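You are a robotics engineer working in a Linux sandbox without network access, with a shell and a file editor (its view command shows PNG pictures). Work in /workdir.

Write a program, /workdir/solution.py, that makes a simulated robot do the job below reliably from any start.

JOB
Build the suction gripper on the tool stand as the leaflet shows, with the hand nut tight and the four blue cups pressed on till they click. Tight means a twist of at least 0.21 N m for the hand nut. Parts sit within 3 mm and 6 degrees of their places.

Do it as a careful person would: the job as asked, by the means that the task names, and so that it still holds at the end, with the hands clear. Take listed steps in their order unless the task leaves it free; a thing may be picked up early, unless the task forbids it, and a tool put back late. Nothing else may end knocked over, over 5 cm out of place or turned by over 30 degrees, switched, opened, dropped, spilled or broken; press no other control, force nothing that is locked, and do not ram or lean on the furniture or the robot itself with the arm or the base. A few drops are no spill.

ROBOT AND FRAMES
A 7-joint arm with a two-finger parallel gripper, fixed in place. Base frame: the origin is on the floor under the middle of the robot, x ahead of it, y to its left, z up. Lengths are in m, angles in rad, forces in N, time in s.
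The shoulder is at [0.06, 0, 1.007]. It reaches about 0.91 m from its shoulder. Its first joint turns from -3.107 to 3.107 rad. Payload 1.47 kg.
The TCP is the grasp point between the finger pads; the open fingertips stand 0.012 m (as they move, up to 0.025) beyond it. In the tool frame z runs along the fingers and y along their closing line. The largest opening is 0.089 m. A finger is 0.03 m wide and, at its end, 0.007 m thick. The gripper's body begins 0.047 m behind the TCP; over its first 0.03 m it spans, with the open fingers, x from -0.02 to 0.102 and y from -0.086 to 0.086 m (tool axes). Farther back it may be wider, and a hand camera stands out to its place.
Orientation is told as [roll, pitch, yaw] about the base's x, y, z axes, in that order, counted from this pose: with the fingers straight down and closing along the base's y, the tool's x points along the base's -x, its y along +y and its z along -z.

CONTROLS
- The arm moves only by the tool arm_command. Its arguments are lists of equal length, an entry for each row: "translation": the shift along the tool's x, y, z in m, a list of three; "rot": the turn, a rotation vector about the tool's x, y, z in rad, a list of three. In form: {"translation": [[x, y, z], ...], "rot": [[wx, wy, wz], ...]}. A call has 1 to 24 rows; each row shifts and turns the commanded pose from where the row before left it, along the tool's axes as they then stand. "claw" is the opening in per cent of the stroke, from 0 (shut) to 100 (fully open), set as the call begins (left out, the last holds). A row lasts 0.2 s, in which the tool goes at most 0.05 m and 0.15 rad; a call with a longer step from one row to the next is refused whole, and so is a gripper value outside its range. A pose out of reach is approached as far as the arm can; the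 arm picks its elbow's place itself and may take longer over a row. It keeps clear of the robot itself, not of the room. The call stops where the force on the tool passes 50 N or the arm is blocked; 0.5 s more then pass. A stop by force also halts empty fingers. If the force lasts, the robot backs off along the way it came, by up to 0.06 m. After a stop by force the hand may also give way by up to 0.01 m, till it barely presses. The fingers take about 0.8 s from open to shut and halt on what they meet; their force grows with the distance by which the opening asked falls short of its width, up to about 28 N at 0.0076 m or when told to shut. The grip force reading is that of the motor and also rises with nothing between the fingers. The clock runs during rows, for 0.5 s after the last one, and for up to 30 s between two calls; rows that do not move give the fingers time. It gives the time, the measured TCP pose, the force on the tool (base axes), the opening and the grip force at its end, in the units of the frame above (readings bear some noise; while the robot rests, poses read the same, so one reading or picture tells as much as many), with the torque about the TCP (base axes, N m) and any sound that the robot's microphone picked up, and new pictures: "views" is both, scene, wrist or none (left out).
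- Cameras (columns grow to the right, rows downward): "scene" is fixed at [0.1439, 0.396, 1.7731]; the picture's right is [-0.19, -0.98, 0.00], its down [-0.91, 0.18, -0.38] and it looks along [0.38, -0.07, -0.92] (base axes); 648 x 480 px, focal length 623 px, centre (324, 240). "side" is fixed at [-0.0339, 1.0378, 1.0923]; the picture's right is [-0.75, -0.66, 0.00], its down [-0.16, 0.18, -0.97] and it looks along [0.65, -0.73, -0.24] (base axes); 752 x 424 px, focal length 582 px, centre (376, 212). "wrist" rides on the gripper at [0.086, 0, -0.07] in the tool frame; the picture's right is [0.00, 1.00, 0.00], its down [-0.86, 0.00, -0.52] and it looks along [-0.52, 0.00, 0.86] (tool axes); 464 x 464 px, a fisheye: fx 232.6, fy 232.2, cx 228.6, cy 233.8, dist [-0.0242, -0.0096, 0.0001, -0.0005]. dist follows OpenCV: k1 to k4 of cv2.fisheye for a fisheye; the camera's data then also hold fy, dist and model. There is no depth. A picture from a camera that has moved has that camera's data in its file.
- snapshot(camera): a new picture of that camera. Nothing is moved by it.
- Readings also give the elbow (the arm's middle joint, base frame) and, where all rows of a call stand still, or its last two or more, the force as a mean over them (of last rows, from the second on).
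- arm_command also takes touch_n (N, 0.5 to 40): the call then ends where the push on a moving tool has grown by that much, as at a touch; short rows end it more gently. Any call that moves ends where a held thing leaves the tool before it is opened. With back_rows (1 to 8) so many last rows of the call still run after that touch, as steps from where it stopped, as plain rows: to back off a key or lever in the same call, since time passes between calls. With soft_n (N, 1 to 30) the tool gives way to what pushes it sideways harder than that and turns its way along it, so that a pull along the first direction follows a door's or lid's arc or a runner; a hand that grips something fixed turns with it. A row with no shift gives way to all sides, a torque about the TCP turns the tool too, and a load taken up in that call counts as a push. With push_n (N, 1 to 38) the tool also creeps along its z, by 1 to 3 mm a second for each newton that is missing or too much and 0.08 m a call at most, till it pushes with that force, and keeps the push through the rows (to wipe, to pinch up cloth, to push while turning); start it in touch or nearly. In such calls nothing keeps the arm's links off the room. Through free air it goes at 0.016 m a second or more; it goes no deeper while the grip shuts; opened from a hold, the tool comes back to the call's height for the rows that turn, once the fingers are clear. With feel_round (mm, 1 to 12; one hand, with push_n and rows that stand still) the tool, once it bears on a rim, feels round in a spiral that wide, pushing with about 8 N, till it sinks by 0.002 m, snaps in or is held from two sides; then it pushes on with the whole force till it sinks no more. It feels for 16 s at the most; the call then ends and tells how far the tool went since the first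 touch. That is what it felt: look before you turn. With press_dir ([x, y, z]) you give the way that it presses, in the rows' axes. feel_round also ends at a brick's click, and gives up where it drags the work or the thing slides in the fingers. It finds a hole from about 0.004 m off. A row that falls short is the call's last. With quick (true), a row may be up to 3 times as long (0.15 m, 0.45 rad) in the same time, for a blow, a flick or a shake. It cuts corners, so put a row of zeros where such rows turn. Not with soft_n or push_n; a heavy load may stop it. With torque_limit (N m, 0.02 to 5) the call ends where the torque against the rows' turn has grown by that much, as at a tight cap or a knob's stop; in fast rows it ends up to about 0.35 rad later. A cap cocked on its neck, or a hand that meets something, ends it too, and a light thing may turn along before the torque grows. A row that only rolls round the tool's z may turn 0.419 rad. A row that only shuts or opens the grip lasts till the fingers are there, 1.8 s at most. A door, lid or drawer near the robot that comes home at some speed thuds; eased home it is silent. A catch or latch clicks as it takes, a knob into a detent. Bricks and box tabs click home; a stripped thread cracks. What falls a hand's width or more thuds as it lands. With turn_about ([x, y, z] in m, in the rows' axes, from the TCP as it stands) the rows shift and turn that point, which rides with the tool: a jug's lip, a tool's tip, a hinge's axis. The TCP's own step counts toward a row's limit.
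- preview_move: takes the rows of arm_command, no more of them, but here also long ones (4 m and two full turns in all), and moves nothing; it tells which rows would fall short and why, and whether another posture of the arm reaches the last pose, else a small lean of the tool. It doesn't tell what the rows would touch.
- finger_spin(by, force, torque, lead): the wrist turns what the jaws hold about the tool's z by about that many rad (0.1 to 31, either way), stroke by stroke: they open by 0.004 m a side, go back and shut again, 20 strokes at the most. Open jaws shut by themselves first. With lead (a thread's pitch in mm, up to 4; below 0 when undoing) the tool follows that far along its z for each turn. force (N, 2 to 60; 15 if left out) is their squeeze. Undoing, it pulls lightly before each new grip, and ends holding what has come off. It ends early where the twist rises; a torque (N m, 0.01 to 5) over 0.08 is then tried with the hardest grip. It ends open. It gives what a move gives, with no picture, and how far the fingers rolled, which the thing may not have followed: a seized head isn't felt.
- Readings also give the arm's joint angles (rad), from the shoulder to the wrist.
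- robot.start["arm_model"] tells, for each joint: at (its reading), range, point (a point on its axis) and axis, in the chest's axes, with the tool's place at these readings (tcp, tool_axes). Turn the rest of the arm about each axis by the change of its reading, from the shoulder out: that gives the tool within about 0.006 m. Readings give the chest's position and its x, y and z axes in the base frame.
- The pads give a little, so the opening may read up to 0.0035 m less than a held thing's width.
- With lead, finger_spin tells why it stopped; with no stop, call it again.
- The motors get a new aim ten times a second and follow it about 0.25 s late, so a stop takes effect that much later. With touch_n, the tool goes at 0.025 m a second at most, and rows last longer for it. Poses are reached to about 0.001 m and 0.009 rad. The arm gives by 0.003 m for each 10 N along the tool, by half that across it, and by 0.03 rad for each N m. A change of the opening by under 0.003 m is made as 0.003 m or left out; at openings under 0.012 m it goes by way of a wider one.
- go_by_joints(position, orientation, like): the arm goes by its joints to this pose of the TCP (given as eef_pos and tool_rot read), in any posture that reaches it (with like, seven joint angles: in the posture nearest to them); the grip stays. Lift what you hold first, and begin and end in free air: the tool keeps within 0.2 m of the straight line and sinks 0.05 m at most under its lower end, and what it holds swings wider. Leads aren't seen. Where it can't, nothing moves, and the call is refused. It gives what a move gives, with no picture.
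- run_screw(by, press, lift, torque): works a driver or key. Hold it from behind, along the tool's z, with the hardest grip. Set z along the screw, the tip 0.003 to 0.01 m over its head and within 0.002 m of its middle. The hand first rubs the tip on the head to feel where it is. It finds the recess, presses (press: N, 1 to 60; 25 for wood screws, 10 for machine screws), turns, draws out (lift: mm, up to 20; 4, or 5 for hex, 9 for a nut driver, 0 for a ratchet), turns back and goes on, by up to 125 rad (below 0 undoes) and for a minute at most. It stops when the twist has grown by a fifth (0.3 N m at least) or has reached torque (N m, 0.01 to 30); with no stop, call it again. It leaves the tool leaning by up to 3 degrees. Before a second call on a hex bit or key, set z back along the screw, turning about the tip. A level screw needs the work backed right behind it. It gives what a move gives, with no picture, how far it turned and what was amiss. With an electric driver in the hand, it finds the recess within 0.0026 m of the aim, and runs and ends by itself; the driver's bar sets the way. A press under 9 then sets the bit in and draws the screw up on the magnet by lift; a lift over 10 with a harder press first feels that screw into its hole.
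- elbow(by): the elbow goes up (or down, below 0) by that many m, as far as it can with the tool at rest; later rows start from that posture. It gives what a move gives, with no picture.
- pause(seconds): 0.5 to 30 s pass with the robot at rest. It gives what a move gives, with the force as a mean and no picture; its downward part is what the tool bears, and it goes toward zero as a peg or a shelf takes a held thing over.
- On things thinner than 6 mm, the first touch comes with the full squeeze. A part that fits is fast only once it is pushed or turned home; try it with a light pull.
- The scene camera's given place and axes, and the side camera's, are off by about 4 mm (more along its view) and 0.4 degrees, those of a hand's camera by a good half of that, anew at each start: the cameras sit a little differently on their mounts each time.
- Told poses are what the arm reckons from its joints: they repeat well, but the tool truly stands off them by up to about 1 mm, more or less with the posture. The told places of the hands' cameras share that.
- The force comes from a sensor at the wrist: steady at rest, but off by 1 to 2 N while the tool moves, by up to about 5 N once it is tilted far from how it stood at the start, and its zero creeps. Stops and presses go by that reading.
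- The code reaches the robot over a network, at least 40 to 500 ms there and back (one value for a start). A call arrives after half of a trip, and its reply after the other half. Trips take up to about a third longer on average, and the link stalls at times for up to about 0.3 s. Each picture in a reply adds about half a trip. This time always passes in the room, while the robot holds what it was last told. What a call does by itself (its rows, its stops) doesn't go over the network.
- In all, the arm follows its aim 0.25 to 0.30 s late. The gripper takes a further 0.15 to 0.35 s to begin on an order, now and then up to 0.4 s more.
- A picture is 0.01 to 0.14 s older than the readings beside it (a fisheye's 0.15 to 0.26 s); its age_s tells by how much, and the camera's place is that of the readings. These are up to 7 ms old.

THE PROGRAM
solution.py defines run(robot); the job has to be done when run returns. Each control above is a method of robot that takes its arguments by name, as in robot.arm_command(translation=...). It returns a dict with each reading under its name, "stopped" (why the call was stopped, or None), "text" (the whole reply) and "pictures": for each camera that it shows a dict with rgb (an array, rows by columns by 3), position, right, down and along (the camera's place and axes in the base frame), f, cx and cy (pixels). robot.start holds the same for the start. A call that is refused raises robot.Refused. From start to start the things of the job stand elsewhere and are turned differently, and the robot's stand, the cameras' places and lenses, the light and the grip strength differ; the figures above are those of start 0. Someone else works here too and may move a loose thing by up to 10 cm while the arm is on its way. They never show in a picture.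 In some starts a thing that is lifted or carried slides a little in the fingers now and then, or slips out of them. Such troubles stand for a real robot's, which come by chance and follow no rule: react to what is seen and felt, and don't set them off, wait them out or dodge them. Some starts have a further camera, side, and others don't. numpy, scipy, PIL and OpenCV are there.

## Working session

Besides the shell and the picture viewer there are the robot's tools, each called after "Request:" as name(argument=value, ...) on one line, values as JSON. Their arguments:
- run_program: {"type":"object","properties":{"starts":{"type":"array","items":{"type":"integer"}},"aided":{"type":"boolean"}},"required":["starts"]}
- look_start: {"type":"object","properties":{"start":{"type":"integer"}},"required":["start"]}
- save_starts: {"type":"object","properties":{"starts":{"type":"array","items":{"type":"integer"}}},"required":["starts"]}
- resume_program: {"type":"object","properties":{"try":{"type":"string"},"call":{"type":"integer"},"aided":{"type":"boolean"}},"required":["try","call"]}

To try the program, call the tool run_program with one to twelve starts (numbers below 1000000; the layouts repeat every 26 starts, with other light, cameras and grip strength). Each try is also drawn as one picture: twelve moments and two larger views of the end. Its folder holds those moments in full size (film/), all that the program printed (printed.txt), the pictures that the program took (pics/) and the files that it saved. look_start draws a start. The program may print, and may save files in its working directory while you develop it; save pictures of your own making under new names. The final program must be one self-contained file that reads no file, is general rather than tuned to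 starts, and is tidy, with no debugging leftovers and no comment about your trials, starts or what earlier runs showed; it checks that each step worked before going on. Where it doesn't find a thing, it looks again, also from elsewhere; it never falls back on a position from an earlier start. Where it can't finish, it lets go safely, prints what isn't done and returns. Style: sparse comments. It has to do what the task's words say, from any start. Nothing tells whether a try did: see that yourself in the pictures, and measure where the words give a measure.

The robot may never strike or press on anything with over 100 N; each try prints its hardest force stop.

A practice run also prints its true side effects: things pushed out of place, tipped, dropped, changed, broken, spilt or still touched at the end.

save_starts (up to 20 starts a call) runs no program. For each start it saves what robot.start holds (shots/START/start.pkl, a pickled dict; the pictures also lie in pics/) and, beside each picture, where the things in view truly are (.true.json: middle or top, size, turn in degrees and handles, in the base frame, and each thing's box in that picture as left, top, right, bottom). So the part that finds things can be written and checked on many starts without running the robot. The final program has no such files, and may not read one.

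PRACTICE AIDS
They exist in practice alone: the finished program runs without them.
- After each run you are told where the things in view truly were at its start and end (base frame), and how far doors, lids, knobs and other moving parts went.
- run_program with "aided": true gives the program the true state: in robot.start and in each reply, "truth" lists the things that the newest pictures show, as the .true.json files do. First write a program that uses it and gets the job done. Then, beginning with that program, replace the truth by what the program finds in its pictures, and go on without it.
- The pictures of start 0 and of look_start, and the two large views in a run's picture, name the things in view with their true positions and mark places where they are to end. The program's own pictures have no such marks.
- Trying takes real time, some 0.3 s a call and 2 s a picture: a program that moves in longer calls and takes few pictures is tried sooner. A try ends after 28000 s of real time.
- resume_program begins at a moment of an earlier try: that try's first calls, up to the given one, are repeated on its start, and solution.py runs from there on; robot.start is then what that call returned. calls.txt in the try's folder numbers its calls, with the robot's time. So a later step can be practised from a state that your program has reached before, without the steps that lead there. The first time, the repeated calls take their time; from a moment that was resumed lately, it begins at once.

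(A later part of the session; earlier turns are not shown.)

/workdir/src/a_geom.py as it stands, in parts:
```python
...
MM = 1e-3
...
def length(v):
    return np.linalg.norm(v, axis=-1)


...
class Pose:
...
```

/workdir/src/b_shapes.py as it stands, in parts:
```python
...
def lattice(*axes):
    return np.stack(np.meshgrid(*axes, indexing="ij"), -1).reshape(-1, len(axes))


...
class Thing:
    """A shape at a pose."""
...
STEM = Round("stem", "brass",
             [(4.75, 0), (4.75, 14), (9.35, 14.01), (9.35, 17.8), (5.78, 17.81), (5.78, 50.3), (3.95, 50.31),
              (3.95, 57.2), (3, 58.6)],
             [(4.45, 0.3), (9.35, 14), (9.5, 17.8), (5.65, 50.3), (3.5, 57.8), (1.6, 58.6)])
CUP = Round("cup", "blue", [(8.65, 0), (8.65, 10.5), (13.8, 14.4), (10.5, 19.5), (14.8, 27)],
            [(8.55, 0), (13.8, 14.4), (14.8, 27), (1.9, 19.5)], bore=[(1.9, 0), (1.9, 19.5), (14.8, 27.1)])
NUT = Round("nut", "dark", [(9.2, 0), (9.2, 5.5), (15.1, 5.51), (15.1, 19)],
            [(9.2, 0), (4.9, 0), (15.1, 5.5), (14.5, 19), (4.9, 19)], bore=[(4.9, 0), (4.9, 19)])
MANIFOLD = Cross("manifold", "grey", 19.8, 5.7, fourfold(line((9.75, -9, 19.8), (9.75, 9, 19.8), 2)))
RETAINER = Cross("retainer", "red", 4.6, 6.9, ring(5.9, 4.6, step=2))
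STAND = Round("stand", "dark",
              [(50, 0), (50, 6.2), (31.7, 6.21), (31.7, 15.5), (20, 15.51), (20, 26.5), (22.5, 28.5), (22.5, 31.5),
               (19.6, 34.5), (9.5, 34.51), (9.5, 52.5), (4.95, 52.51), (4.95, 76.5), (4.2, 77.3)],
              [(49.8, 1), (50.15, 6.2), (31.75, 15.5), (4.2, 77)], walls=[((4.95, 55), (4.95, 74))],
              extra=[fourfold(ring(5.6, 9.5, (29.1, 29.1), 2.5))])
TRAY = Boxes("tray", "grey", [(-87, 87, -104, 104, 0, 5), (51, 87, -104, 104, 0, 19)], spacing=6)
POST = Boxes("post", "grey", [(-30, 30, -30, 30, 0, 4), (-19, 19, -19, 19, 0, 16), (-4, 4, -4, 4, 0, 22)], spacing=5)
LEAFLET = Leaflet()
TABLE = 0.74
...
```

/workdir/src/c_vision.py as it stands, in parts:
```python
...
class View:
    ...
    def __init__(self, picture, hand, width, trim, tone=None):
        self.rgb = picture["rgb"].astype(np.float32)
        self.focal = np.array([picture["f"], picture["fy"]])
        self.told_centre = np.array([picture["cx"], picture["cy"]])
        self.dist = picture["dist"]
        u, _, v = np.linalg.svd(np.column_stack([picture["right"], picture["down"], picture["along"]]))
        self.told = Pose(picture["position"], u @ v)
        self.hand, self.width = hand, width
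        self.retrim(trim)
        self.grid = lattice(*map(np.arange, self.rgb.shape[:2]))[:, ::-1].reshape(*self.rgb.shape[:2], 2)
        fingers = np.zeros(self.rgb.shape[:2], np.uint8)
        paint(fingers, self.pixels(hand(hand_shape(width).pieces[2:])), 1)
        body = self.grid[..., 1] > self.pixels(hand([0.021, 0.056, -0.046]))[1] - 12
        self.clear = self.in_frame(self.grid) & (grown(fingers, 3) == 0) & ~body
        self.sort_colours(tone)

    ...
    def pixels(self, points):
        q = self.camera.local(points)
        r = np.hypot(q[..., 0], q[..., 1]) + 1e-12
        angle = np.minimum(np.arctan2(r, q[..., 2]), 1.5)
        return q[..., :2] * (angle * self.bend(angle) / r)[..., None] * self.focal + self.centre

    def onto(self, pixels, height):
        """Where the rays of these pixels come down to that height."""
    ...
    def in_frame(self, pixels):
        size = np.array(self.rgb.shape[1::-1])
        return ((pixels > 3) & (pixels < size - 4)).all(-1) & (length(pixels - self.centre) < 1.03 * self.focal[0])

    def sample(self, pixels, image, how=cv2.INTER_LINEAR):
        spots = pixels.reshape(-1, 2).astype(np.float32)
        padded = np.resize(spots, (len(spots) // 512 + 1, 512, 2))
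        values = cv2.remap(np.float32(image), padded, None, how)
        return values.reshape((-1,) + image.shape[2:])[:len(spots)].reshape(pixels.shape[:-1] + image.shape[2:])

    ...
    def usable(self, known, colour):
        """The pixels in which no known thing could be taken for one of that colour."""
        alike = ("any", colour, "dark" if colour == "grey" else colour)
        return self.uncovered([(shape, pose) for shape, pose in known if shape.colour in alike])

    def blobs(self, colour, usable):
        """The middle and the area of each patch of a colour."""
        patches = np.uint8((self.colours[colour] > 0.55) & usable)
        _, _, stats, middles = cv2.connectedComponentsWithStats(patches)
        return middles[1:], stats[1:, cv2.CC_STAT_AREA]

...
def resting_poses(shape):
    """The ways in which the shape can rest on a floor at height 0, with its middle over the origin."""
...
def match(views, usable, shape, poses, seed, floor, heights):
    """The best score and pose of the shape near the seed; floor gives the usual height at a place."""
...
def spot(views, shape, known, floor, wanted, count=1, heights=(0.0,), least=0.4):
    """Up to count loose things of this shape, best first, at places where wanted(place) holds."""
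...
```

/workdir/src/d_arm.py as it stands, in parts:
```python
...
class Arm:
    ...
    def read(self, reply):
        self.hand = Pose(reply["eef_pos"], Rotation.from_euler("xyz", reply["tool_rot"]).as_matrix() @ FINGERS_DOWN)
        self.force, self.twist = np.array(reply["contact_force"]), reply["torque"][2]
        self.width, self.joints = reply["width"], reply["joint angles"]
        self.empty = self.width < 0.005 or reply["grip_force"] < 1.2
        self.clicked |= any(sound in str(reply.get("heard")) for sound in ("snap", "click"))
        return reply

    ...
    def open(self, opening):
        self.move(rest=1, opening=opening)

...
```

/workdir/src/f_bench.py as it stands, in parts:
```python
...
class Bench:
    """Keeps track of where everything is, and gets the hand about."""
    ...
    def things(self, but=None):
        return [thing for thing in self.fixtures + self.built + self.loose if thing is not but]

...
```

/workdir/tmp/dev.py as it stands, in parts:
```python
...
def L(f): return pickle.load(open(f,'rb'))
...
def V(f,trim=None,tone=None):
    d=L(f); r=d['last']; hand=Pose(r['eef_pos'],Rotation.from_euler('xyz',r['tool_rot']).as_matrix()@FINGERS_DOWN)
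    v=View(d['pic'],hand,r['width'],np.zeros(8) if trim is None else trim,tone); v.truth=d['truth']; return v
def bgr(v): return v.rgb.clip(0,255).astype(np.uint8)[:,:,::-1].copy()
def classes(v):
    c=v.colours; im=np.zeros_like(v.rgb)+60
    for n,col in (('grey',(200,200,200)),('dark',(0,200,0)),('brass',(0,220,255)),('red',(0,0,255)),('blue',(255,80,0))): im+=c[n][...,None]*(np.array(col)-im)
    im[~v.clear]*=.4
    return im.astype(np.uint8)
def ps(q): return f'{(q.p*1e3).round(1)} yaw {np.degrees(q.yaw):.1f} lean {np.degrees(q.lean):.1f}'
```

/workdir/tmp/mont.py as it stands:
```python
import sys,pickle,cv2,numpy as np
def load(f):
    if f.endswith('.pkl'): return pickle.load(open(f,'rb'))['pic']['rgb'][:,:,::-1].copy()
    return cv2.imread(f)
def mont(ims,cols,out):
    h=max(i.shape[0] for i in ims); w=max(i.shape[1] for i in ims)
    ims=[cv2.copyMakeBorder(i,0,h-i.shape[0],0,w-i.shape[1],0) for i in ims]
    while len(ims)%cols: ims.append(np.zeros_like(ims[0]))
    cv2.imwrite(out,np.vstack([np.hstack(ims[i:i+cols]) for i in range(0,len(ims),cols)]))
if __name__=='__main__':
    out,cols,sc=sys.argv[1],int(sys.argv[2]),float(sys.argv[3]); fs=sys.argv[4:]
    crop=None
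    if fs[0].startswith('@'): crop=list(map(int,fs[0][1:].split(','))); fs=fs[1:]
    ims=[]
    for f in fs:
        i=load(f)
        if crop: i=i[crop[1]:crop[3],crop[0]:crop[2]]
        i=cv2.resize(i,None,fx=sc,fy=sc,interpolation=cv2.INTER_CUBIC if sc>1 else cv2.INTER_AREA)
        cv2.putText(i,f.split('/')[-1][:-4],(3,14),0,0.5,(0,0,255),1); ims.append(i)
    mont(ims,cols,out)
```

```bash
cd /workdir && sed -n '160,290p' runs/026_start277/log.txt | cut -c1-210
```

```text
  .117 arm n8 claw=33.8 p[496.1 -44.7 120.3] F[0.4, -0.3, -0.1] T0.02 w29.5 g0 j0.3  
  fit@118 <genexpr> stem [561.8  47.5   7. ] y-0.0 a[-0.1  0.1] d[-0.   0.7  2. ] s0.87 | err [-0.3 -0.4  2.3] tilt 0
  fit@118 measure stem [561.8  47.2   5. ] y-0.0 a[ 0. -0.] d[ 0.1 -0.3  0. ] s0.75 | err [-0.2 -0.8  0.3] tilt 0
  plan stem 0.4s cost 0.75 swivel 0.00 tilt -0.00 -> [590.4 249.1  40.6] swivel 0.00 lean 0.00
[118] grasp  t=209.3
  .119 arm n8 claw=27.1 p[561.3  47.4  96.7] F[-0.1, -0.3, -0.3] T0.0 w23.6 g0 j0.4  
  fit@120 sight stem [560.8  47.9   5. ] y-0.0 a[-0.  0.] d[-1.   0.7  0. ] s0.83 | err [-1.2 -0.1  0.3] tilt 0
  .121 arm n2  p[561.3  47.4  96.7] F[-0.1, -0.2, 0.0] T0.01 w23.6 g0 j0.4  
  +122 arm n6 touch_n=6 p[561.1  47.8  54.5] F[0.2, -0.8, 0.0] T0.01 w23.6 g0 j0.4  
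  .123 arm n2  p[561.   47.9  52.5] F[0.3, -0.3, 0.3] T0.01 w23.6 g0 j0.4  
  fit@124 sight stem [560.8  47.9   5. ] y-0.0 a[-0.  0.] d[-0.  0.  0.] s0.89 | err [-1.2 -0.1  0.3] tilt 0
  .125 arm n1 claw=0 p[561.   47.9  52.5] F[0.0, -0.3, 0.4] T0.01 w11.5 g28 j0.4  
  held@126 stem [560.9  48.    5.6] y-174.7 a[-0.1 -0.3] d[ 0.1  0.1 -0.6] | err [-1.2 -0.2 -0.1] tilt 0
  .127 arm n4  p[561.   48.   67.7] F[0.4, -0.9, 0.0] T0.01 w11.5 g27 j0.4  
  .128 arm n2  p[560.9  48.   87.4] F[0.4, -0.8, -0.4] T0.01 w11.5 g28 j0.4  
[128] mount  t=221.2
  +129 arm n24  p[562.1  48.3 132.5] F[0.4, -0.4, 0.0] T0.01 w0.0 g23 j0.4  STOP stopped in row 4: the held thing left the tool; the commanded pose is now the measured one
  .130 pau n0 seconds=0.6 p[562.1  48.3 132.4] F[0.1, -0.5, -0.3] T0.0 w0.0 g23 j0.4  
HITCH the part left the fingers
[130] recover t=223.7
  .131 arm n1 claw=33.8 p[562.1  48.3 132.4] F[0.0, -0.6, -0.2] T0.0 w30.1 g0 j0.4  
  .132 arm n2  p[562.   48.6 149.9] F[0.1, -0.6, -0.1] T0.01 w30.1 g0 j0.4  
[132] inspect t=226.2
  .133 arm n10 claw=33.8 p[530.7  85.1 175.6] F[0.1, -0.3, 0.2] T0.02 w30.1 g0 j0.4  
  .135 arm n8 claw=33.8 p[471.3 246.7 175.1] F[0.7, -0.5, -0.2] T0.05 w30.1 g0 j0.9  
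  fit@136 follow group [0.1 0.1 0. ] y0.0 a[0. 0.] d[ 0.1  0.1 -0. ] s0.85 
  fit@136 follow group [ 0.2 -0.5 -0. ] y0.0 a[-0.  0.] d[ 0. -0. -0.] s0.84 
  spot stem ['0.63 [567.2  49.8  16. ] y144.0 a[ 46.1 -33.5]']
[136] step t=231.2
  .137 arm n6  p[446.6 231.2 275.8] F[0.3, -0.5, 0.2] T0.04 w30.1 g0 j0.5  
  .138 go_ n0  p[446.6 231.2 275.5] F[0.2, -0.2, 0.0] T0.01 w30.1 g0 j0.6  
  plan cup 0.4s cost 0.18 swivel 1.20 tilt 0.00 -> [591.3 149.3  92. ] swivel 0.00 lean 0.00
[138] examine stem [740.5 243.3   0. ] y0.0 a[-0. -0.] t=234.9
  .139 arm n11 claw=33.8 p[633.  295.4 115.4] F[0.1, -0.2, -0.1] T0.02 w30.1 g0 j0.5  
  .141 arm n12 claw=33.8 p[690.6 135.3 115.6] F[0.2, 0.0, -0.3] T0.0 w30.1 g0 j0.6  
  fit@142 <genexpr> retainer [690.3 369.7  15.7] y-0.2 a[-0.1  0.3] d[-2.2  0.3 -0.3] s0.95 | err [ 0.3 -0.3 -0. ] tilt 0 yaw -90.0
  fit@142 measure retainer [690.2 369.6  16. ] y-0.1 a[-0.  0.] d[-0.  -0.2 -0. ] s0.96 | err [ 0.2 -0.4  0.3] tilt 0 yaw -90.0
  fit@142 <genexpr> stem [740.5 243.3   1.1] y0.2 a[-0.1 -0.5] d[-0.  -0.3  1.1] s0.78 | err [ 0.5 -1.   1.4] tilt 0
  fit@142 measure stem [740.5 242.9   0. ] y0.2 a[-0. -0.] d[ 0.1 -0.1  0. ] s0.75 | err [ 0.5 -1.1  0.3] tilt 0
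  plan stem 0.2s cost 1.02 swivel -0.00 tilt 0.20 -> [540.9 198.9  40.6] swivel 0.20 lean 0.00
[142] grasp  t=241.4
  .143 arm n8 claw=27.1 p[737.9 241.6 100. ] F[0.0, -0.6, -0.2] T0.02 w23.9 g0 j0.6  
  fit@144 sight stem [739.6 243.4   0. ] y0.2 a[-0.  0.] d[-0.9  0.5  0. ] s0.88 | err [-0.4 -0.6  0.3] tilt 0
  .145 arm n2  p[736.6 242.6  98.7] F[0.1, -0.7, -0.1] T0.03 w23.9 g0 j0.6  
  .146 arm n2  p[736.6 242.8 100.1] F[0.0, -0.8, 0.0] T0.03 w23.9 g0 j0.6  
  .147 arm n2  p[736.7 242.5  99.1] F[-0.1, -0.4, -0.1] T0.01 w23.9 g0 j0.6  
  +148 arm n6 touch_n=6 p[736.6 243.2  50.2] F[0.3, -0.3, 0.0] T0.01 w23.9 g0 j0.6  
  .149 arm n2  p[737.1 242.1  50.7] F[0.2, -0.5, -0.5] T0.02 w23.9 g0 j0.6  
  .150 arm n2  p[737.1 242.   48.5] F[0.3, -0.5, -0.5] T0.02 w23.9 g0 j0.6  
  .151 arm n2  p[737.1 242.   49.5] F[0.4, -0.8, -0.4] T0.03 w23.9 g0 j0.6  
  fit@152 sight stem [739.8 243.1   0. ] y0.2 a[-0.  0.] d[ 0.2 -0.3  0. ] s0.78 | err [-0.2 -0.9  0.3] tilt 0
  .153 arm n1 claw=0 p[737.1 242.   49.4] F[0.3, -0.5, -0.3] T0.03 w12.1 g28 j0.6  
  held@154 stem [740.  242.6   0.4] y-160.3 a[-0. -0.] d[ 0.1  0.4 -0.5] | err [-0.  -0.5 -0.3] tilt 0
  .155 arm n4  p[736.8 241.8  65.2] F[0.2, -0.7, -0.7] T0.02 w12.1 g28 j0.6  
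  .156 arm n2  p[736.9 241.9  85.3] F[0.1, -0.6, -0.6] T0.02 w12.1 g28 j0.6  
[156] mount  t=257.8
  .157 arm n24  p[538.2 197.4 194.4] F[0.3, -0.3, -0.4] T0.02 w12.1 g28 j1.1  
  .158 arm n8  p[538.4 197.6 124.7] F[0.3, -0.6, -0.4] T0.02 w12.1 g28 j1.0  
  .159 arm n3  p[538.5 197.6 114.7] F[0.1, -0.4, -0.4] T0.02 w12.1 g28 j0.9  
  held@160 stem [541.3 198.7  65.4] y-146.2 a[-0.1 -0.1] d[-0.   0.2  0.3] | err [ 0.3 -1.3 -0.3] tilt 0
  fit@160 line_up group [ 0.2 -0.1  0. ] y0.0 a[0. 0.] d[ 0.2 -0.1  0. ] s0.81 
  +161 arm n18 touch_n=3 p[538.1 197.5  89.4] F[0.2, -0.6, 0.5] T0.03 w12.1 g28 j0.9  STOP stopped in row 18: the force on the tool changed by as much as was asked; the commanded pose now lies on the row's line
  .162 pau n0 seconds=0.6 p[538.1 197.5  89.4] F[0.1, -0.5, 0.5] T0.03 w12.1 g27 j0.9  
  .163 arm n1 claw=27.1 p[538.  197.4  89.4] F[-0.1, -0.5, 0.2] T0.02 w23.6 g0 j0.9  
  .164 arm n3  p[537.5 198.2 129.3] F[0.2, -0.7, -0.4] T0.03 w23.6 g0 j1.0  
[164] inspect stem [540.5 199.1  39.9] y-146.1 a[-0. -0.] t=275.4
  .165 arm n6 claw=33.8 p[472.1 244.6 176. ] F[0.1, -0.5, 0.3] T0.05 w29.5 g0 j1.1  
  .167 arm n8 claw=33.8 p[531.6  86.3 175. ] F[0.3, -0.6, -0.3] T0.05 w29.5 g0 j0.5  
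  fit@168 follow group [-0.1 -0.1 -0. ] y-0.0 a[-0.  0.] d[-0.1 -0.1  0. ] s0.86 
  fit@168 follow group [-0.   0.1 -0. ] y-0.0 a[-0.  0.] d[-0. -0.  0.] s0.85 
  fit@168 <genexpr> stem [541.4 199.3  41.4] y-147.8 a[-0.2 -0.3] d[ 0.8 -0.   1.5] s0.88 | err [ 0.3 -0.9  1.7] tilt 0
  fit@168 <genexpr> stem [541.4 199.3  41.4] y-90.4 a[-0.2 -0.3] d[0.5 0.4 0.8] s0.90 | err [ 0.3 -0.9  1.7] tilt 0
  fit@168 measure stem [541.3 199.1  40.6] y-90.4 a[-0. -0.] d[0. 0. 0.] s0.89 | err [ 0.3 -0.9  0.9] tilt 0
[168] step t=279.7
  .169 arm n6  p[502.3  80.7 275.1] F[0.4, -0.5, -0.3] T0.05 w29.5 g0 j0.6  
  .170 go_ n0  p[502.3  80.5 275. ] F[0.4, -0.3, 0.3] T0.03 w29.5 g0 j0.6  
  plan cup 0.5s cost 0.19 swivel 1.20 tilt 0.00 -> [591.2 149.1  92. ] swivel 0.00 lean 0.00
[170] examine stem [567.2  49.8  16. ] y144.0 a[ 46.1 -33.5] t=283.5
  .171 arm n8 claw=33.8 p[501.9 112.9 116.9] F[0.2, -0.1, 0.1] T0.01 w29.5 g0 j1.3  
  .173 arm n8 claw=33.8 p[512.1 -57.8 116.3] F[0.2, -0.2, -0.2] T0.02 w29.5 g0 j0.4  
  spot stem ['0.69 [565.9  51.1  16. ] y144.0 a[ 46.1 -33.5]']
  fit@174 <genexpr> stem [566.6  51.5  17.1] y130.7 a[ 45.4 -34.3] d[-1.   1.3  0.9] s0.86 | err [ 0.8 -1.   0.8] tilt 96
  fit@174 <genexpr> stem [566.5  51.5  17.1] y133.3 a[ 45.4 -34.3] d[0.3 0.  0.9] s0.86 | err [ 0.8 -1.   0.8] tilt 96
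[174] move_aside stem [566.5  51.5  17.1] y133.3 a[ 45.4 -34.3] t=288.6
  plan stem 0.0s None
  plan stem 0.0s None
  plan stem 0.0s cost 5.15 swivel -0.71 tilt 0.00 -> [ 450.3 -203.2    0. ] swivel -1.80 lean -1.68
[174] grasp  t=288.6
  .175 arm n13 claw=27.1 p[593.   32.5  97. ] F[0.1, -0.4, -0.1] T0.02 w23.6 g0 j0.5  
  fit@176 sight stem [566.8  51.1  17.1] y133.1 a[ 45.3 -34.4] d[ 0.2 -0.5 -0. ] s0.91 | err [ 1.  -1.5  0.8] tilt 96
  .177 arm n2  p[593.4  31.3  97.1] F[0.1, -0.4, -0.5] T0.02 w23.6 g0 j0.5  
  +178 arm n8 touch_n=6 p[592.6  31.7  35.1] F[-0.8, 0.0, 2.2] T0.0 w23.6 g0 j0.4  
  .179 arm n2  p[592.8  31.9  35. ] F[-3.9, -0.1, 10.0] T-0.02 w23.9 g2 j0.4  
HITCH something is in the way
[179] recover t=298.0
  .180 arm n1 claw=33.8 p[593.4  32.2  34.9] F[-0.1, -0.8, -0.3] T0.02 w29.5 g0 j0.4  
  .181 arm n8  p[591.4  31.  110.1] F[0.4, -0.7, -0.4] T0.01 w29.5 g0 j0.5  
[181] inspect t=302.0
  .182 arm n13 claw=33.8 p[531.2  86.3 175.6] F[0.4, -0.3, -0.3] T0.03 w29.5 g0 j0.4  
  .184 arm n8 claw=33.8 p[470.8 245.2 176.3] F[0.0, -0.7, -0.2] T0.05 w29.5 g0 j1.0  
  fit@185 follow group [-0.1 -0.1 -0. ] y0.0 a[-0.  0.] d[-0.1 -0.1  0. ] s0.84 
  fit@185 follow group [-0.  0. -0.] y-0.0 a[-0.  0.] d[-0. -0.  0.] s0.84 
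[185] step t=307.7
  .186 arm n6  p[446.8 230.5 275.4] F[0.3, -0.3, 0.2] T0.03 w29.5 g0 j0.6  
  .187 go_ n0  p[446.9 230.5 275.2] F[0.4, -0.4, 0.0] T0.04 w29.5 g0 j0.6  
  plan cup 0.5s cost 0.19 swivel 1.20 tilt 0.00 -> [591.1 149.1  92. ] swivel 0.00 lean 0.00
[187] examine stem [566.8  51.1  17.1] y133.1 a[ 45.3 -34.4] t=311.4
  .188 arm n9 claw=33.8 p[501.4 113.1 117.5] F[0.6, -0.4, 0.2] T0.03 w29.5 g0 j1.2  
  .190 arm n8 claw=33.8 p[511.2 -57.2 116.1] F[0.4, -0.5, -0.1] T0.03 w29.5 g0 j0.3  
  spot stem ['0.67 [567.1  51.   16. ] y144.0 a[ 46.1 -33.5]']
  fit@191 <genexpr> stem [566.5  51.5  17.6] y134.6 a[ 45.3 -34.5] d[-0.4  0.4  0.4] s0.86 | err [ 0.6 -1.1  1.2] tilt 96
  fit@191 <genexpr> stem [566.5  51.5  17.6] y133.6 a[ 45.3 -34.4] d[-1.   0.1  1.3] s0.87 | err [ 0.6 -1.1  1.2] tilt 96
[191] move_aside stem [566.5  51.5  17.6] y133.6 a[ 45.3 -34.4] t=316.7
  plan stem 0.0s None
  plan stem 0.0s None
  plan stem 0.0s cost 7.42 swivel -0.72 tilt 0.45 -> [ 534.8 -212.     0. ] swivel -1.80 lean -1.68
[191] grasp  t=316.7
  .192 arm n13 claw=27.1 p[587.4  36.3 100.8] F[0.0, -0.5, -0.5] T0.04 w23.6 g0 j0.2  
  fit@193 sight stem [566.8  51.6  17.6] y133.7 a[ 45.4 -34.3] d[ 0.4  0.1 -0. ] s0.88 | err [ 1.  -1.   1.2] tilt 96
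  +194 arm n8 touch_n=6 p[586.7  36.7  37.6] F[-0.1, -0.5, -0.1] T0.03 w23.6 g0 j0.2  
  .195 arm n2  p[587.3  36.6  36.5] F[-1.6, -0.3, 2.8] T0.02 w23.9 g0 j0.2  
  .196 arm n2  p[587.2  36.5  36.5] F[-2.3, 0.8, 4.6] T0.0 w23.9 g0 j0.2  
  .197 arm n2  p[587.4  36.6  36.5] F[-5.2, 1.7, 7.5] T-0.04 w23.9 g1 j0.2  
HITCH something is in the way
[197] recover t=327.2
  .198 arm n1 claw=33.8 p[587.4  36.6  36.4] F[0.3, -0.9, -0.3] T0.03 w30.1 g0 j0.2  
  .199 arm n8  p[587.7  33.1 113.4] F[0.2, -0.8, -0.6] T0.03 w30.1 g0 j0.3  
[199] inspect t=330.9
  .200 arm n14 claw=33.8 p[531.2  86.2 176.2] F[0.3, -0.1, -0.3] T0.01 w30.1 g0 j0.1  
  .202 arm n8 claw=33.8 p[471.  244.4 174.2] F[0.2, -0.9, 0.0] T0.07 w30.1 g0 j0.7  
  fit@203 follow group [ 0.  0. -0.] y0.0 a[-0.  0.] d[0. 0. 0.] s0.84 
```

```bash
cd /workdir && cat > tmp/q1.py <<'E'
exec(open('/workdir/tmp/dev.py').read())
st=L('/workdir/runs/026_start277/s179.pkl')
for n in ('fixtures','loose'):
    for a,p,R in st[n]: print(n,a,ps(Pose(p,R)))
d='/workdir/runs/026_start277/'
vs=[V(d+f'v{n}.pkl',st['trim'],st['tone']) for n in ('172','174','176')]
for t in vs[0].truth: print({k:v for k,v in t.items() if k not in('box',)})
ims=[]
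for v in vs:
    im=cv2.resize(bgr(v),None,fx=2,fy=2,interpolation=cv2.INTER_CUBIC)
    for a,p,R in st['fixtures']:
        if a=='tray':
            for q in v.pixels(Pose(p,R)(TRAY.pieces.reshape(-1,3))): cv2.circle(im,tuple((q*2).round().astype(int)),2,(0,0,255),-1)
    ims.append(im)
cv2.imwrite('/workdir/tmp/a.png',np.hstack(ims[1:]))
E
python3 tmp/q1.py
```

```text
fixtures leaflet [820.1 139.3 740. ] yaw 1.7 lean 0.0
fixtures stand [590.7 199.4 740.4] yaw -0.1 lean 0.0
fixtures tray [578.9  -6.2 740. ] yaw 0.0 lean 0.0
fixtures post [692.5 369.4 740. ] yaw 0.0 lean 0.0
loose retainer [690.2 369.6 756. ] yaw -0.1 lean 0.0
loose cup [494.7 245.8 740. ] yaw 0.0 lean 0.0
loose cup [439.4 145.  740. ] yaw 0.0 lean 0.0
loose cup [760.9  41.9 740. ] yaw 0.0 lean 0.0
loose cup [426.7 -26.8 740. ] yaw 0.0 lean 0.0
loose nut [504.1 341.  740. ] yaw 0.0 lean 0.0
loose stem [566.8  51.1 757.1] yaw 133.1 lean 96.5
{'name': 'cross manifold', 'centre': [0.591, 0.2, 0.785], 'size': [0.126, 0.126, 0.02], 'yaw': 90.0, 'tilt': 0, 'foot_top_z': [0.775, 0.795]}
{'name': 'cross retainer', 'centre': [0.69, 0.37, 0.758], 'size': [0.126, 0.126, 0.005], 'yaw': -90.0, 'tilt': 0, 'foot_top_z': [0.756, 0.761]}
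{'name': 'brass stem', 'centre': [0.541, 0.2, 0.809], 'size': [0.019, 0.019, 0.059], 'yaw': -178.0, 'tilt': 0, 'foot_top_z': [0.78, 0.839]}
{'name': 'brass stem', 'centre': [0.64, 0.2, 0.809], 'size': [0.019, 0.019, 0.059], 'yaw': 22.0, 'tilt': 0, 'foot_top_z': [0.78, 0.839]}
{'name': 'brass stem', 'centre': [0.589, 0.035, 0.753], 'size': [0.019, 0.019, 0.059], 'yaw': 56.0, 'tilt': 96, 'foot_top_z': [0.738, 0.769]}
{'name': 'brass stem', 'centre': [0.592, 0.15, 0.809], 'size': [0.019, 0.019, 0.059], 'yaw': 10.0, 'tilt': 0, 'foot_top_z': [0.78, 0.839]}
{'name': 'suction cup', 'centre': [0.495, 0.246, 0.754], 'size': [0.03, 0.03, 0.028], 'yaw': 86.0, 'tilt': 0, 'foot_top_z': [0.74, 0.768]}
{'name': 'suction cup', 'centre': [0.439, 0.146, 0.754], 'size': [0.03, 0.03, 0.028], 'yaw': -14.0, 'tilt': 0, 'foot_top_z': [0.74, 0.768]}
{'name': 'suction cup', 'centre': [0.759, 0.044, 0.754], 'size': [0.03, 0.03, 0.028], 'yaw': 76.0, 'tilt': 0, 'foot_top_z': [0.74, 0.768]}
{'name': 'suction cup', 'centre': [0.427, -0.025, 0.754], 'size': [0.03, 0.03, 0.028], 'yaw': -177.0, 'tilt': 0, 'foot_top_z': [0.74, 0.768]}
{'name': 'hand nut', 'centre': [0.504, 0.342, 0.749], 'size': [0.032, 0.032, 0.019], 'yaw': 113.0, 'tilt': 0, 'foot_top_z': [0.74, 0.759]}
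{'name': 'leaflet', 'centre': [0.913, 0.146, 0.873], 'size': [0.42, 0.193, 0.265], 'yaw': -88.0, 'tilt': 0, 'foot_top_z': [0.74, 1.005]}
```

View /workdir/tmp/a.png

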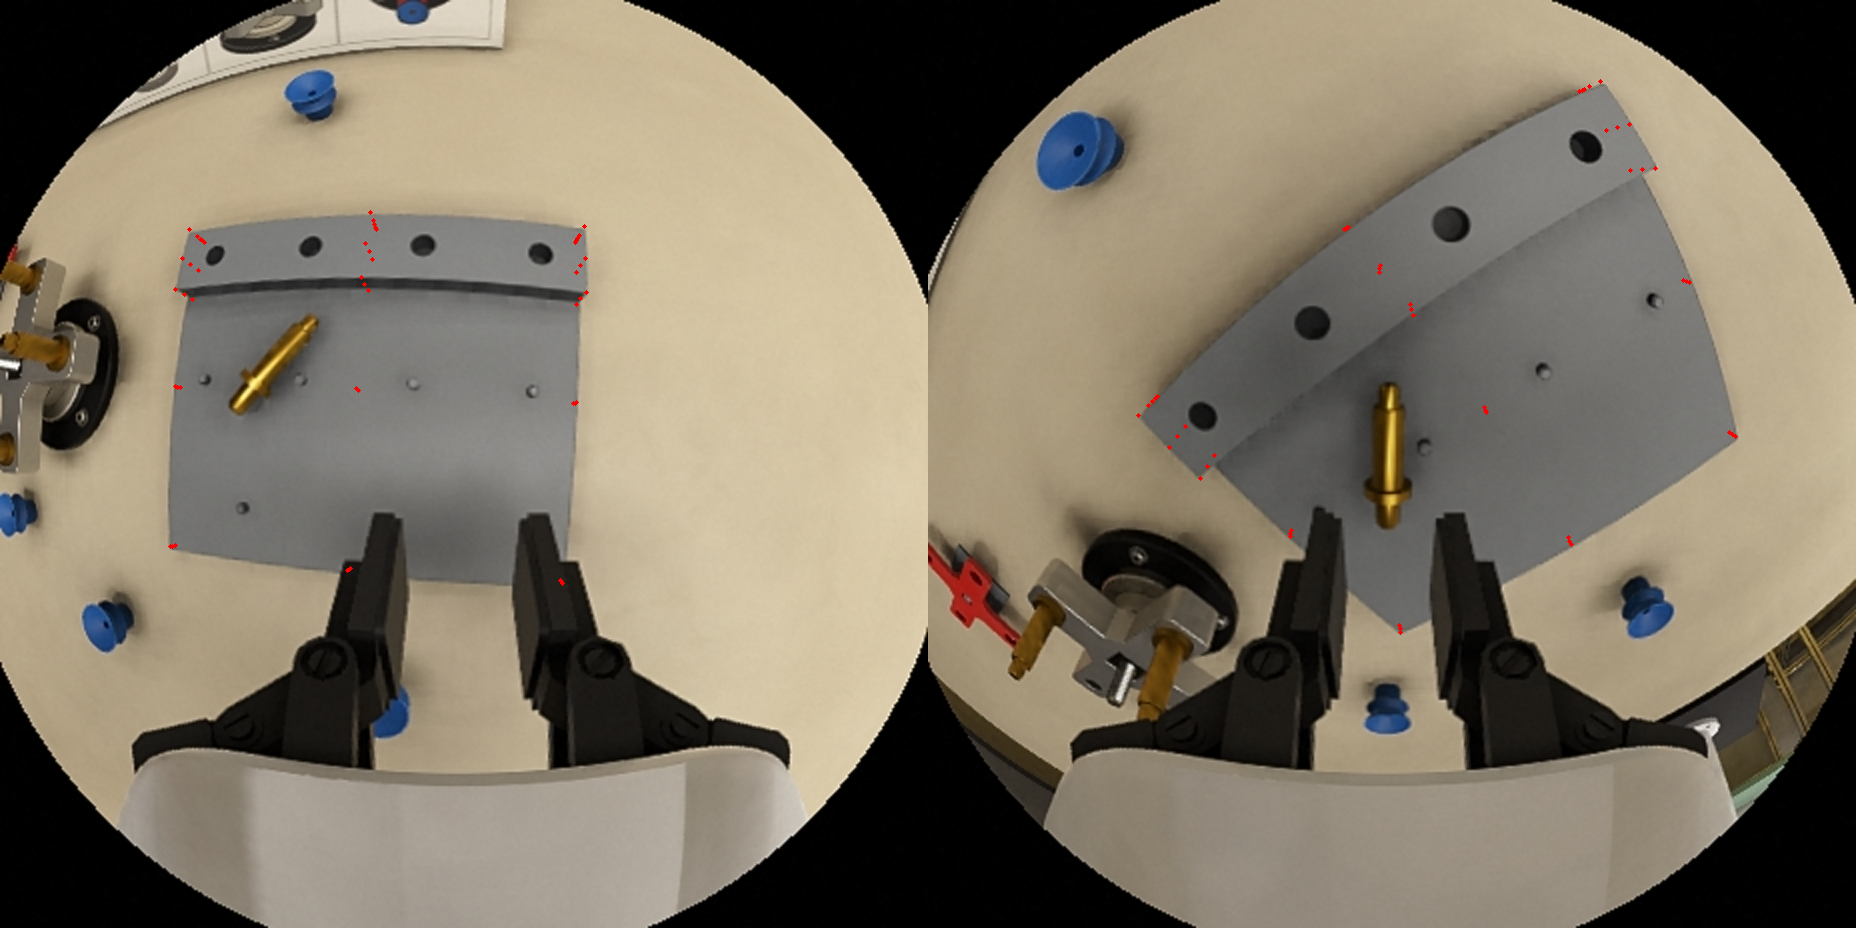

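```bash
cd /workdir && cat > tmp/q2.py <<'E'
exec(open('/workdir/tmp/dev.py').read())
import os
ims=[]
for d in sorted(glob.glob('/workdir/runs/02[0-9]_*')):
    ss=sorted(glob.glob(d+'/s*.pkl'))
    if not ss: continue
    st=L(ss[0])
    tr=[Pose(p,R) for a,p,R in st['fixtures'] if a=='tray']
    if not tr: continue
    tr=tr[0]; print(d,ps(tr))
    st=L(ss[-1])
    # best late view: nearest
    best=None
    for f in sorted(glob.glob(d+'/v*.pkl'))[::-1][:45]:
        g=L(f); pic=g['pic']; c=np.array(pic['position']); al=np.array(pic['along'])
        r=tr.p-c; ang=np.arccos(r@al/length(r))
        sc=ang+length(r[:2])*3
        if best is None or sc<best[0]: best=(sc,f)
    v=V(best[1],st['trim'],st['tone'])
    g=lattice(np.arange(110,-110,-0.6),np.arange(120,-120,-0.6),[5])*MM
    im=v.sample(v.pixels(tr(g)),v.rgb).reshape(367,400,3)[:,:,::-1].clip(0,255).astype(np.uint8).copy()
    cv2.putText(im,os.path.basename(d),(5,14),0,0.5,(0,0,255),1)
    ims.append(im)
ims=ims[:12]
while len(ims)%4: ims.append(ims[0]*0)
cv2.imwrite('/workdir/tmp/a.png',np.vstack([np.hstack(ims[i:i+4]) for i in range(0,len(ims),4)]))
E
python3 tmp/q2.py
```

```text
/workdir/runs/020_start209 [ 577.6 -109.9  740. ] yaw 0.0 lean 0.0
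/workdir/runs/020_start212 [581.5  96.5 740. ] yaw 0.0 lean 0.0
/workdir/runs/020_start215 [580.6 144.3 740. ] yaw 0.0 lean 0.0
/workdir/runs/020_start218 [578.3  95.3 740. ] yaw 0.0 lean 0.0
/workdir/runs/021_start210 [628.4  93.8 740. ] yaw 0.0 lean 0.0
/workdir/runs/021_start211 [ 577.8 -107.   740. ] yaw 0.0 lean 0.0
/workdir/runs/021_start213 [580.7 144.8 740. ] yaw 0.0 lean 0.0
/workdir/runs/021_start214 [580.   93.5 740. ] yaw 0.0 lean 0.0
/workdir/runs/021_start241 [579.8 144.6 740. ] yaw 0.0 lean 0.0
/workdir/runs/021_start244 [577.5  94.9 740. ] yaw 0.0 lean 0.0
/workdir/runs/022_start210 [628.4  93.8 740. ] yaw 0.0 lean 0.0
/workdir/runs/023_start260 [579.4 145.6 740. ] yaw 0.0 lean 0.0
/workdir/runs/023_start268 [578.5  -4.5 740. ] yaw 0.0 lean 0.0
/workdir/runs/023_start269 [579.4 144.2 740. ] yaw 0.0 lean 0.0
/workdir/runs/023_start271 [579.7  95.7 740. ] yaw 0.0 lean 0.0
/workdir/runs/023_start272 [577.9  93.5 740. ] yaw 0.0 lean 0.0
/workdir/runs/023_start273 [ 577.6 -207.9  740. ] yaw 0.0 lean 0.0
/workdir/runs/023_start274 [627.6  43.3 740. ] yaw 0.0 lean 0.0
/workdir/runs/023_start275 [577.5  93.3 740. ] yaw 0.0 lean 0.0
/workdir/runs/023_start276 [578.5  -5.1 740. ] yaw 0.0 lean 0.0
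/workdir/runs/024_start210 [628.4  93.8 740. ] yaw 0.0 lean 0.0
/workdir/runs/025_start210 [628.4  93.8 740. ] yaw 0.0 lean 0.0
/workdir/runs/026_start260 [579.7 145.4 740. ] yaw 0.0 lean 0.0
/workdir/runs/026_start277 [578.9  -6.2 740. ] yaw 0.0 lean 0.0
/workdir/runs/026_start278 [579.7  95.4 740. ] yaw 0.0 lean 0.0
/workdir/runs/026_start279 [580.3  -3.7 740. ] yaw 0.0 lean 0.0
/workdir/runs/026_start280 [579. 145. 740.] yaw 0.0 lean 0.0
/workdir/runs/026_start281 [ 578.2 -104.6  740. ] yaw 0.0 lean 0.0
/workdir/runs/026_start282 [ 579.2 -107.6  740. ] yaw 0.0 lean 0.0
/workdir/runs/026_start283 [580.4 196.  740. ] yaw 0.0 lean 0.0
/workdir/runs/026_start284 [581.1  -6.2 740. ] yaw 0.0 lean 0.0
/workdir/runs/026_start285 [628.3  -6.3 740. ] yaw 0.0 lean 0.0
```

View /workdir/tmp/a.png

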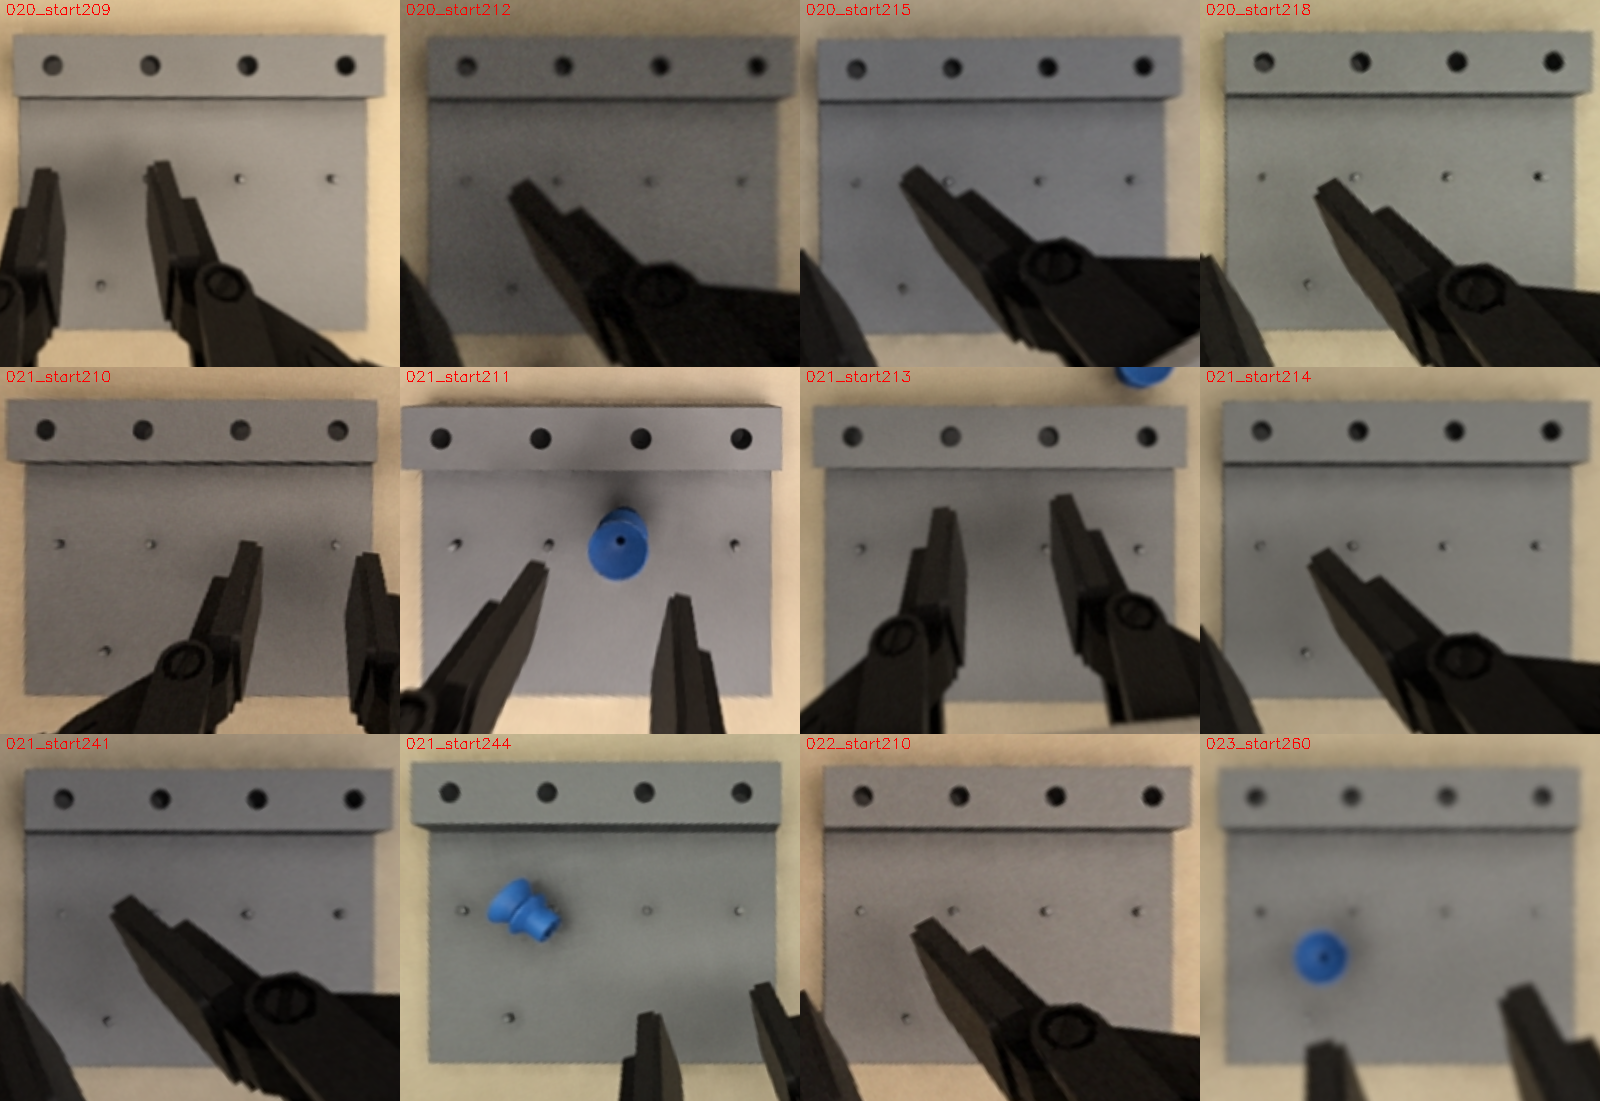

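```bash
cd /workdir && grep -n 'spot nut\|LEFT\|fit.* nut' runs/026_start278/log.txt | cut -c1-200 | head -30; cat > tmp/q3.py <<'E'
exec(open('/workdir/tmp/dev.py').read())
d='/workdir/runs/026_start278/'
print(sorted(glob.glob(d+'s*.pkl')))
st=L(d+'s342.pkl')
fs=[f for f in sorted(glob.glob(d+'v*.pkl')) if 287<int(f[-7:-4])<306]
print(fs)
vs=[V(f,st['trim'],st['tone']) for f in fs]
p=np.array([0.608,0.077,0.754])
ims=[]
for v in vs:
    q=v.pixels(p)
    if v.in_frame(q):
        x,y=q.astype(int); a=bgr(v); b=classes(v)
        M=np.array([[5,0,-5*x+150],[0,5,-5*y+150]],float)
        ims.append(np.vstack([cv2.warpAffine(i,M,(300,300)) for i in (a,b)]))
cv2.imwrite('/workdir/tmp/a.png',np.hstack(ims[:6]))
E
python3 tmp/q3.py
```

```text
21:  spot nut []
31:  spot nut []
34:  spot nut []
35:  spot nut []
36:  spot nut []
37:  spot nut []
38:  spot nut []
47:  spot nut []
50:  spot nut []
51:  spot nut []
52:  spot nut []
53:  spot nut []
54:  spot nut []
63:  spot nut []
66:  spot nut []
67:  spot nut []
68:  spot nut []
69:  spot nut []
70:  spot nut []
76:  spot nut []
114:  spot nut []
121:  spot nut ['0.48 [608.2  84.7   5. ] y0.0 a[0. 0.]']
270:  fit@225 has_left nut [607.  87.   5.] y-0.0 a[-0.  0.] d[-1.2  2.3  0. ] s0.16 | err [-1.  10.   0.5] tilt 0
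271:  LEFT nut [608.2  84.7   5. ] y0.0 a[0. 0.] | err [0.2 7.7 0.5] tilt 0
272:  spot nut ['0.53 [ 662.9 -449.8    0. ] y0.0 a[0. 0.]']
357:  fit@287 has_left nut [ 663.2 -449.2    0. ] y0.0 a[0. 0.] d[0.3 0.7 0. ] s0.04 | err [  55.2 -526.2   -4.5] tilt 0
358:  LEFT nut [ 662.9 -449.8    0. ] y0.0 a[0. 0.] | err [  54.9 -526.8   -4.5] tilt 0
359:  spot nut []
370:  spot nut []
373:  spot nut []
['/workdir/runs/026_start278/s021.pkl', '/workdir/runs/026_start278/s106.pkl', '/workdir/runs/026_start278/s157.pkl', '/workdir/runs/026_start278/s190.pkl', '/workdir/runs/026_start278/s221.pkl', '/workdir/runs/026_start278/s250.pkl', '/workdir/runs/026_start278/s281.pkl', '/workdir/runs/026_start278/s287.pkl', '/workdir/runs/026_start278/s342.pkl', '/workdir/runs/026_start278/s405.pkl', '/workdir/runs/026_start278/s468.pkl', '/workdir/runs/026_start278/s531.pkl', '/workdir/runs/026_start278/s594.pkl', '/workdir/runs/026_start278/s657.pkl', '/workdir/runs/026_start278/s720.pkl']
['/workdir/runs/026_start278/v290.pkl', '/workdir/runs/026_start278/v292.pkl', '/workdir/runs/026_start278/v294.pkl', '/workdir/runs/026_start278/v296.pkl', '/workdir/runs/026_start278/v298.pkl', '/workdir/runs/026_start278/v300.pkl', '/workdir/runs/026_start278/v302.pkl', '/workdir/runs/026_start278/v304.pkl']
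```

View /workdir/tmp/a.png

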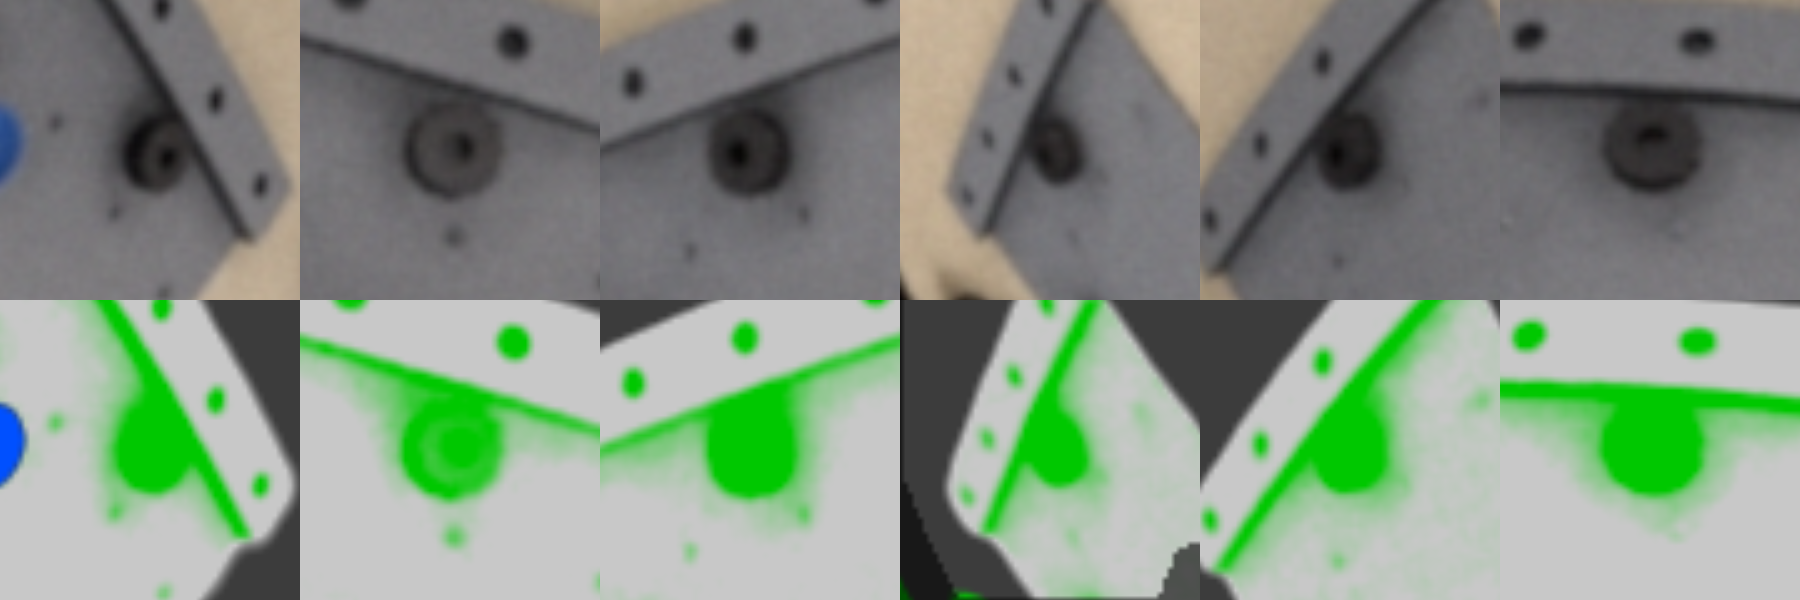

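```bash
cd /workdir && cat > tmp/q4.py <<'E'
exec(open('/workdir/tmp/dev.py').read())
d='/workdir/runs/026_start278/'
st=L(d+'s342.pkl')
ALL={s.name:s for s in(STEM,CUP,NUT,MANIFOLD,RETAINER,STAND,TRAY,POST,LEAFLET)}
b=Bench.__new__(Bench)
for n in('fixtures','built','loose'): setattr(b,n,[Thing(ALL[a],Pose(p,R)) for a,p,R in st[n]])
for lo,hi in((287,303),(306,322),(324,341)):
    fs=[f for f in sorted(glob.glob(d+'v*.pkl')) if lo<int(f[-7:-4])<hi]
    vs=[V(f,st['trim'],st['tone']) for f in fs]
    p=np.array([0.608,0.077,0.754])
    us=[v.usable(b.things(),'dark') for v in vs]
    for v,u in zip(vs,us):
        m,a=v.blobs('dark',u); s=v.onto(m,TABLE+0.0095)
        print([((q-p)[:2]*1e3).round().tolist()+[int(n)] for q,n in zip(s,a) if length(q-p)<0.06 and n>15])
    sc,po=match(vs,us,NUT,resting_poses(NUT),p,b.floor,(0.0,)); print(sc,ps(po))
    t=time.time(); print([(s,ps(q)) for s,q in spot(vs,NUT,b.things(),b.floor,b.in_the_open,3,least=0.2)],time.time()-t)
E
python3 tmp/q4.py
```

```text
[[15.0, 30.0, 585]]
[[11.0, 8.0, 629], [42.0, -11.0, 32]]
[[42.0, -5.0, 25], [9.0, 0.0, 521]]
[[11.0, -2.0, 324]]
[[12.0, -4.0, 524]]
[[44.0, -9.0, 28], [13.0, 7.0, 797]]
[[14.0, 24.0, 681], [47.0, -16.0, 16]]
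0.31141313591008724 [606.5  77.  745. ] yaw 0.0 lean 0.0
[(np.float64(0.3183619264745584), '[ 523.1 -796.2  740. ] yaw 0.0 lean 0.0'), (np.float64(0.3075275872949045), '[606.   77.4 745. ] yaw 0.0 lean 0.0'), (np.float64(0.29389030170243885), '[ 843.6 -478.9  759. ] yaw 180.0 lean 180.0')] 5.1670920848846436
[[15.0, 23.0, 400]]
[[12.0, 15.0, 654], [43.0, -15.0, 23]]
[[42.0, -8.0, 29], [9.0, 4.0, 521]]
[[12.0, -8.0, 460]]
[[11.0, 1.0, 661], [44.0, -6.0, 22]]
[[12.0, 12.0, 822], [44.0, -12.0, 28]]
[[15.0, 26.0, 521]]
0.32401802898921717 [606.5  77.  745. ] yaw 0.0 lean 0.0
[(np.float64(0.31991755087290796), '[605.8  77.5 745. ] yaw 0.0 lean 0.0'), (np.float64(0.30655901661524004), '[ 565.1 -471.6  759. ] yaw 180.0 lean 180.0'), (np.float64(0.294624904783757), '[ 550.8 -454.6  759. ] yaw 180.0 lean 180.0')] 5.678812026977539
[[13.0, 20.0, 691], [44.0, -14.0, 21]]
[[41.0, -8.0, 33], [9.0, -3.0, 517]]
[[11.0, -3.0, 439]]
[[21.0, -54.0, 90]]
[[12.0, -4.0, 392]]
[[43.0, -7.0, 25], [12.0, 2.0, 731]]
[[12.0, 15.0, 818], [45.0, -14.0, 20]]
[[9.0, 11.0, 1119], [42.0, 42.0, 64], [42.0, -15.0, 48]]
0.33114089135357894 [606.5  77.  745. ] yaw 0.0 lean 0.0
[(np.float64(0.3261859180329653), '[605.8  77.2 745. ] yaw 0.0 lean 0.0'), (np.float64(0.2985190115134804), '[ 501.1 -452.9  759. ] yaw 180.0 lean 180.0'), (np.float64(0.29043409275184856), '[ 538.3 -455.1  759. ] yaw 180.0 lean 180.0')] 7.154721021652222
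```

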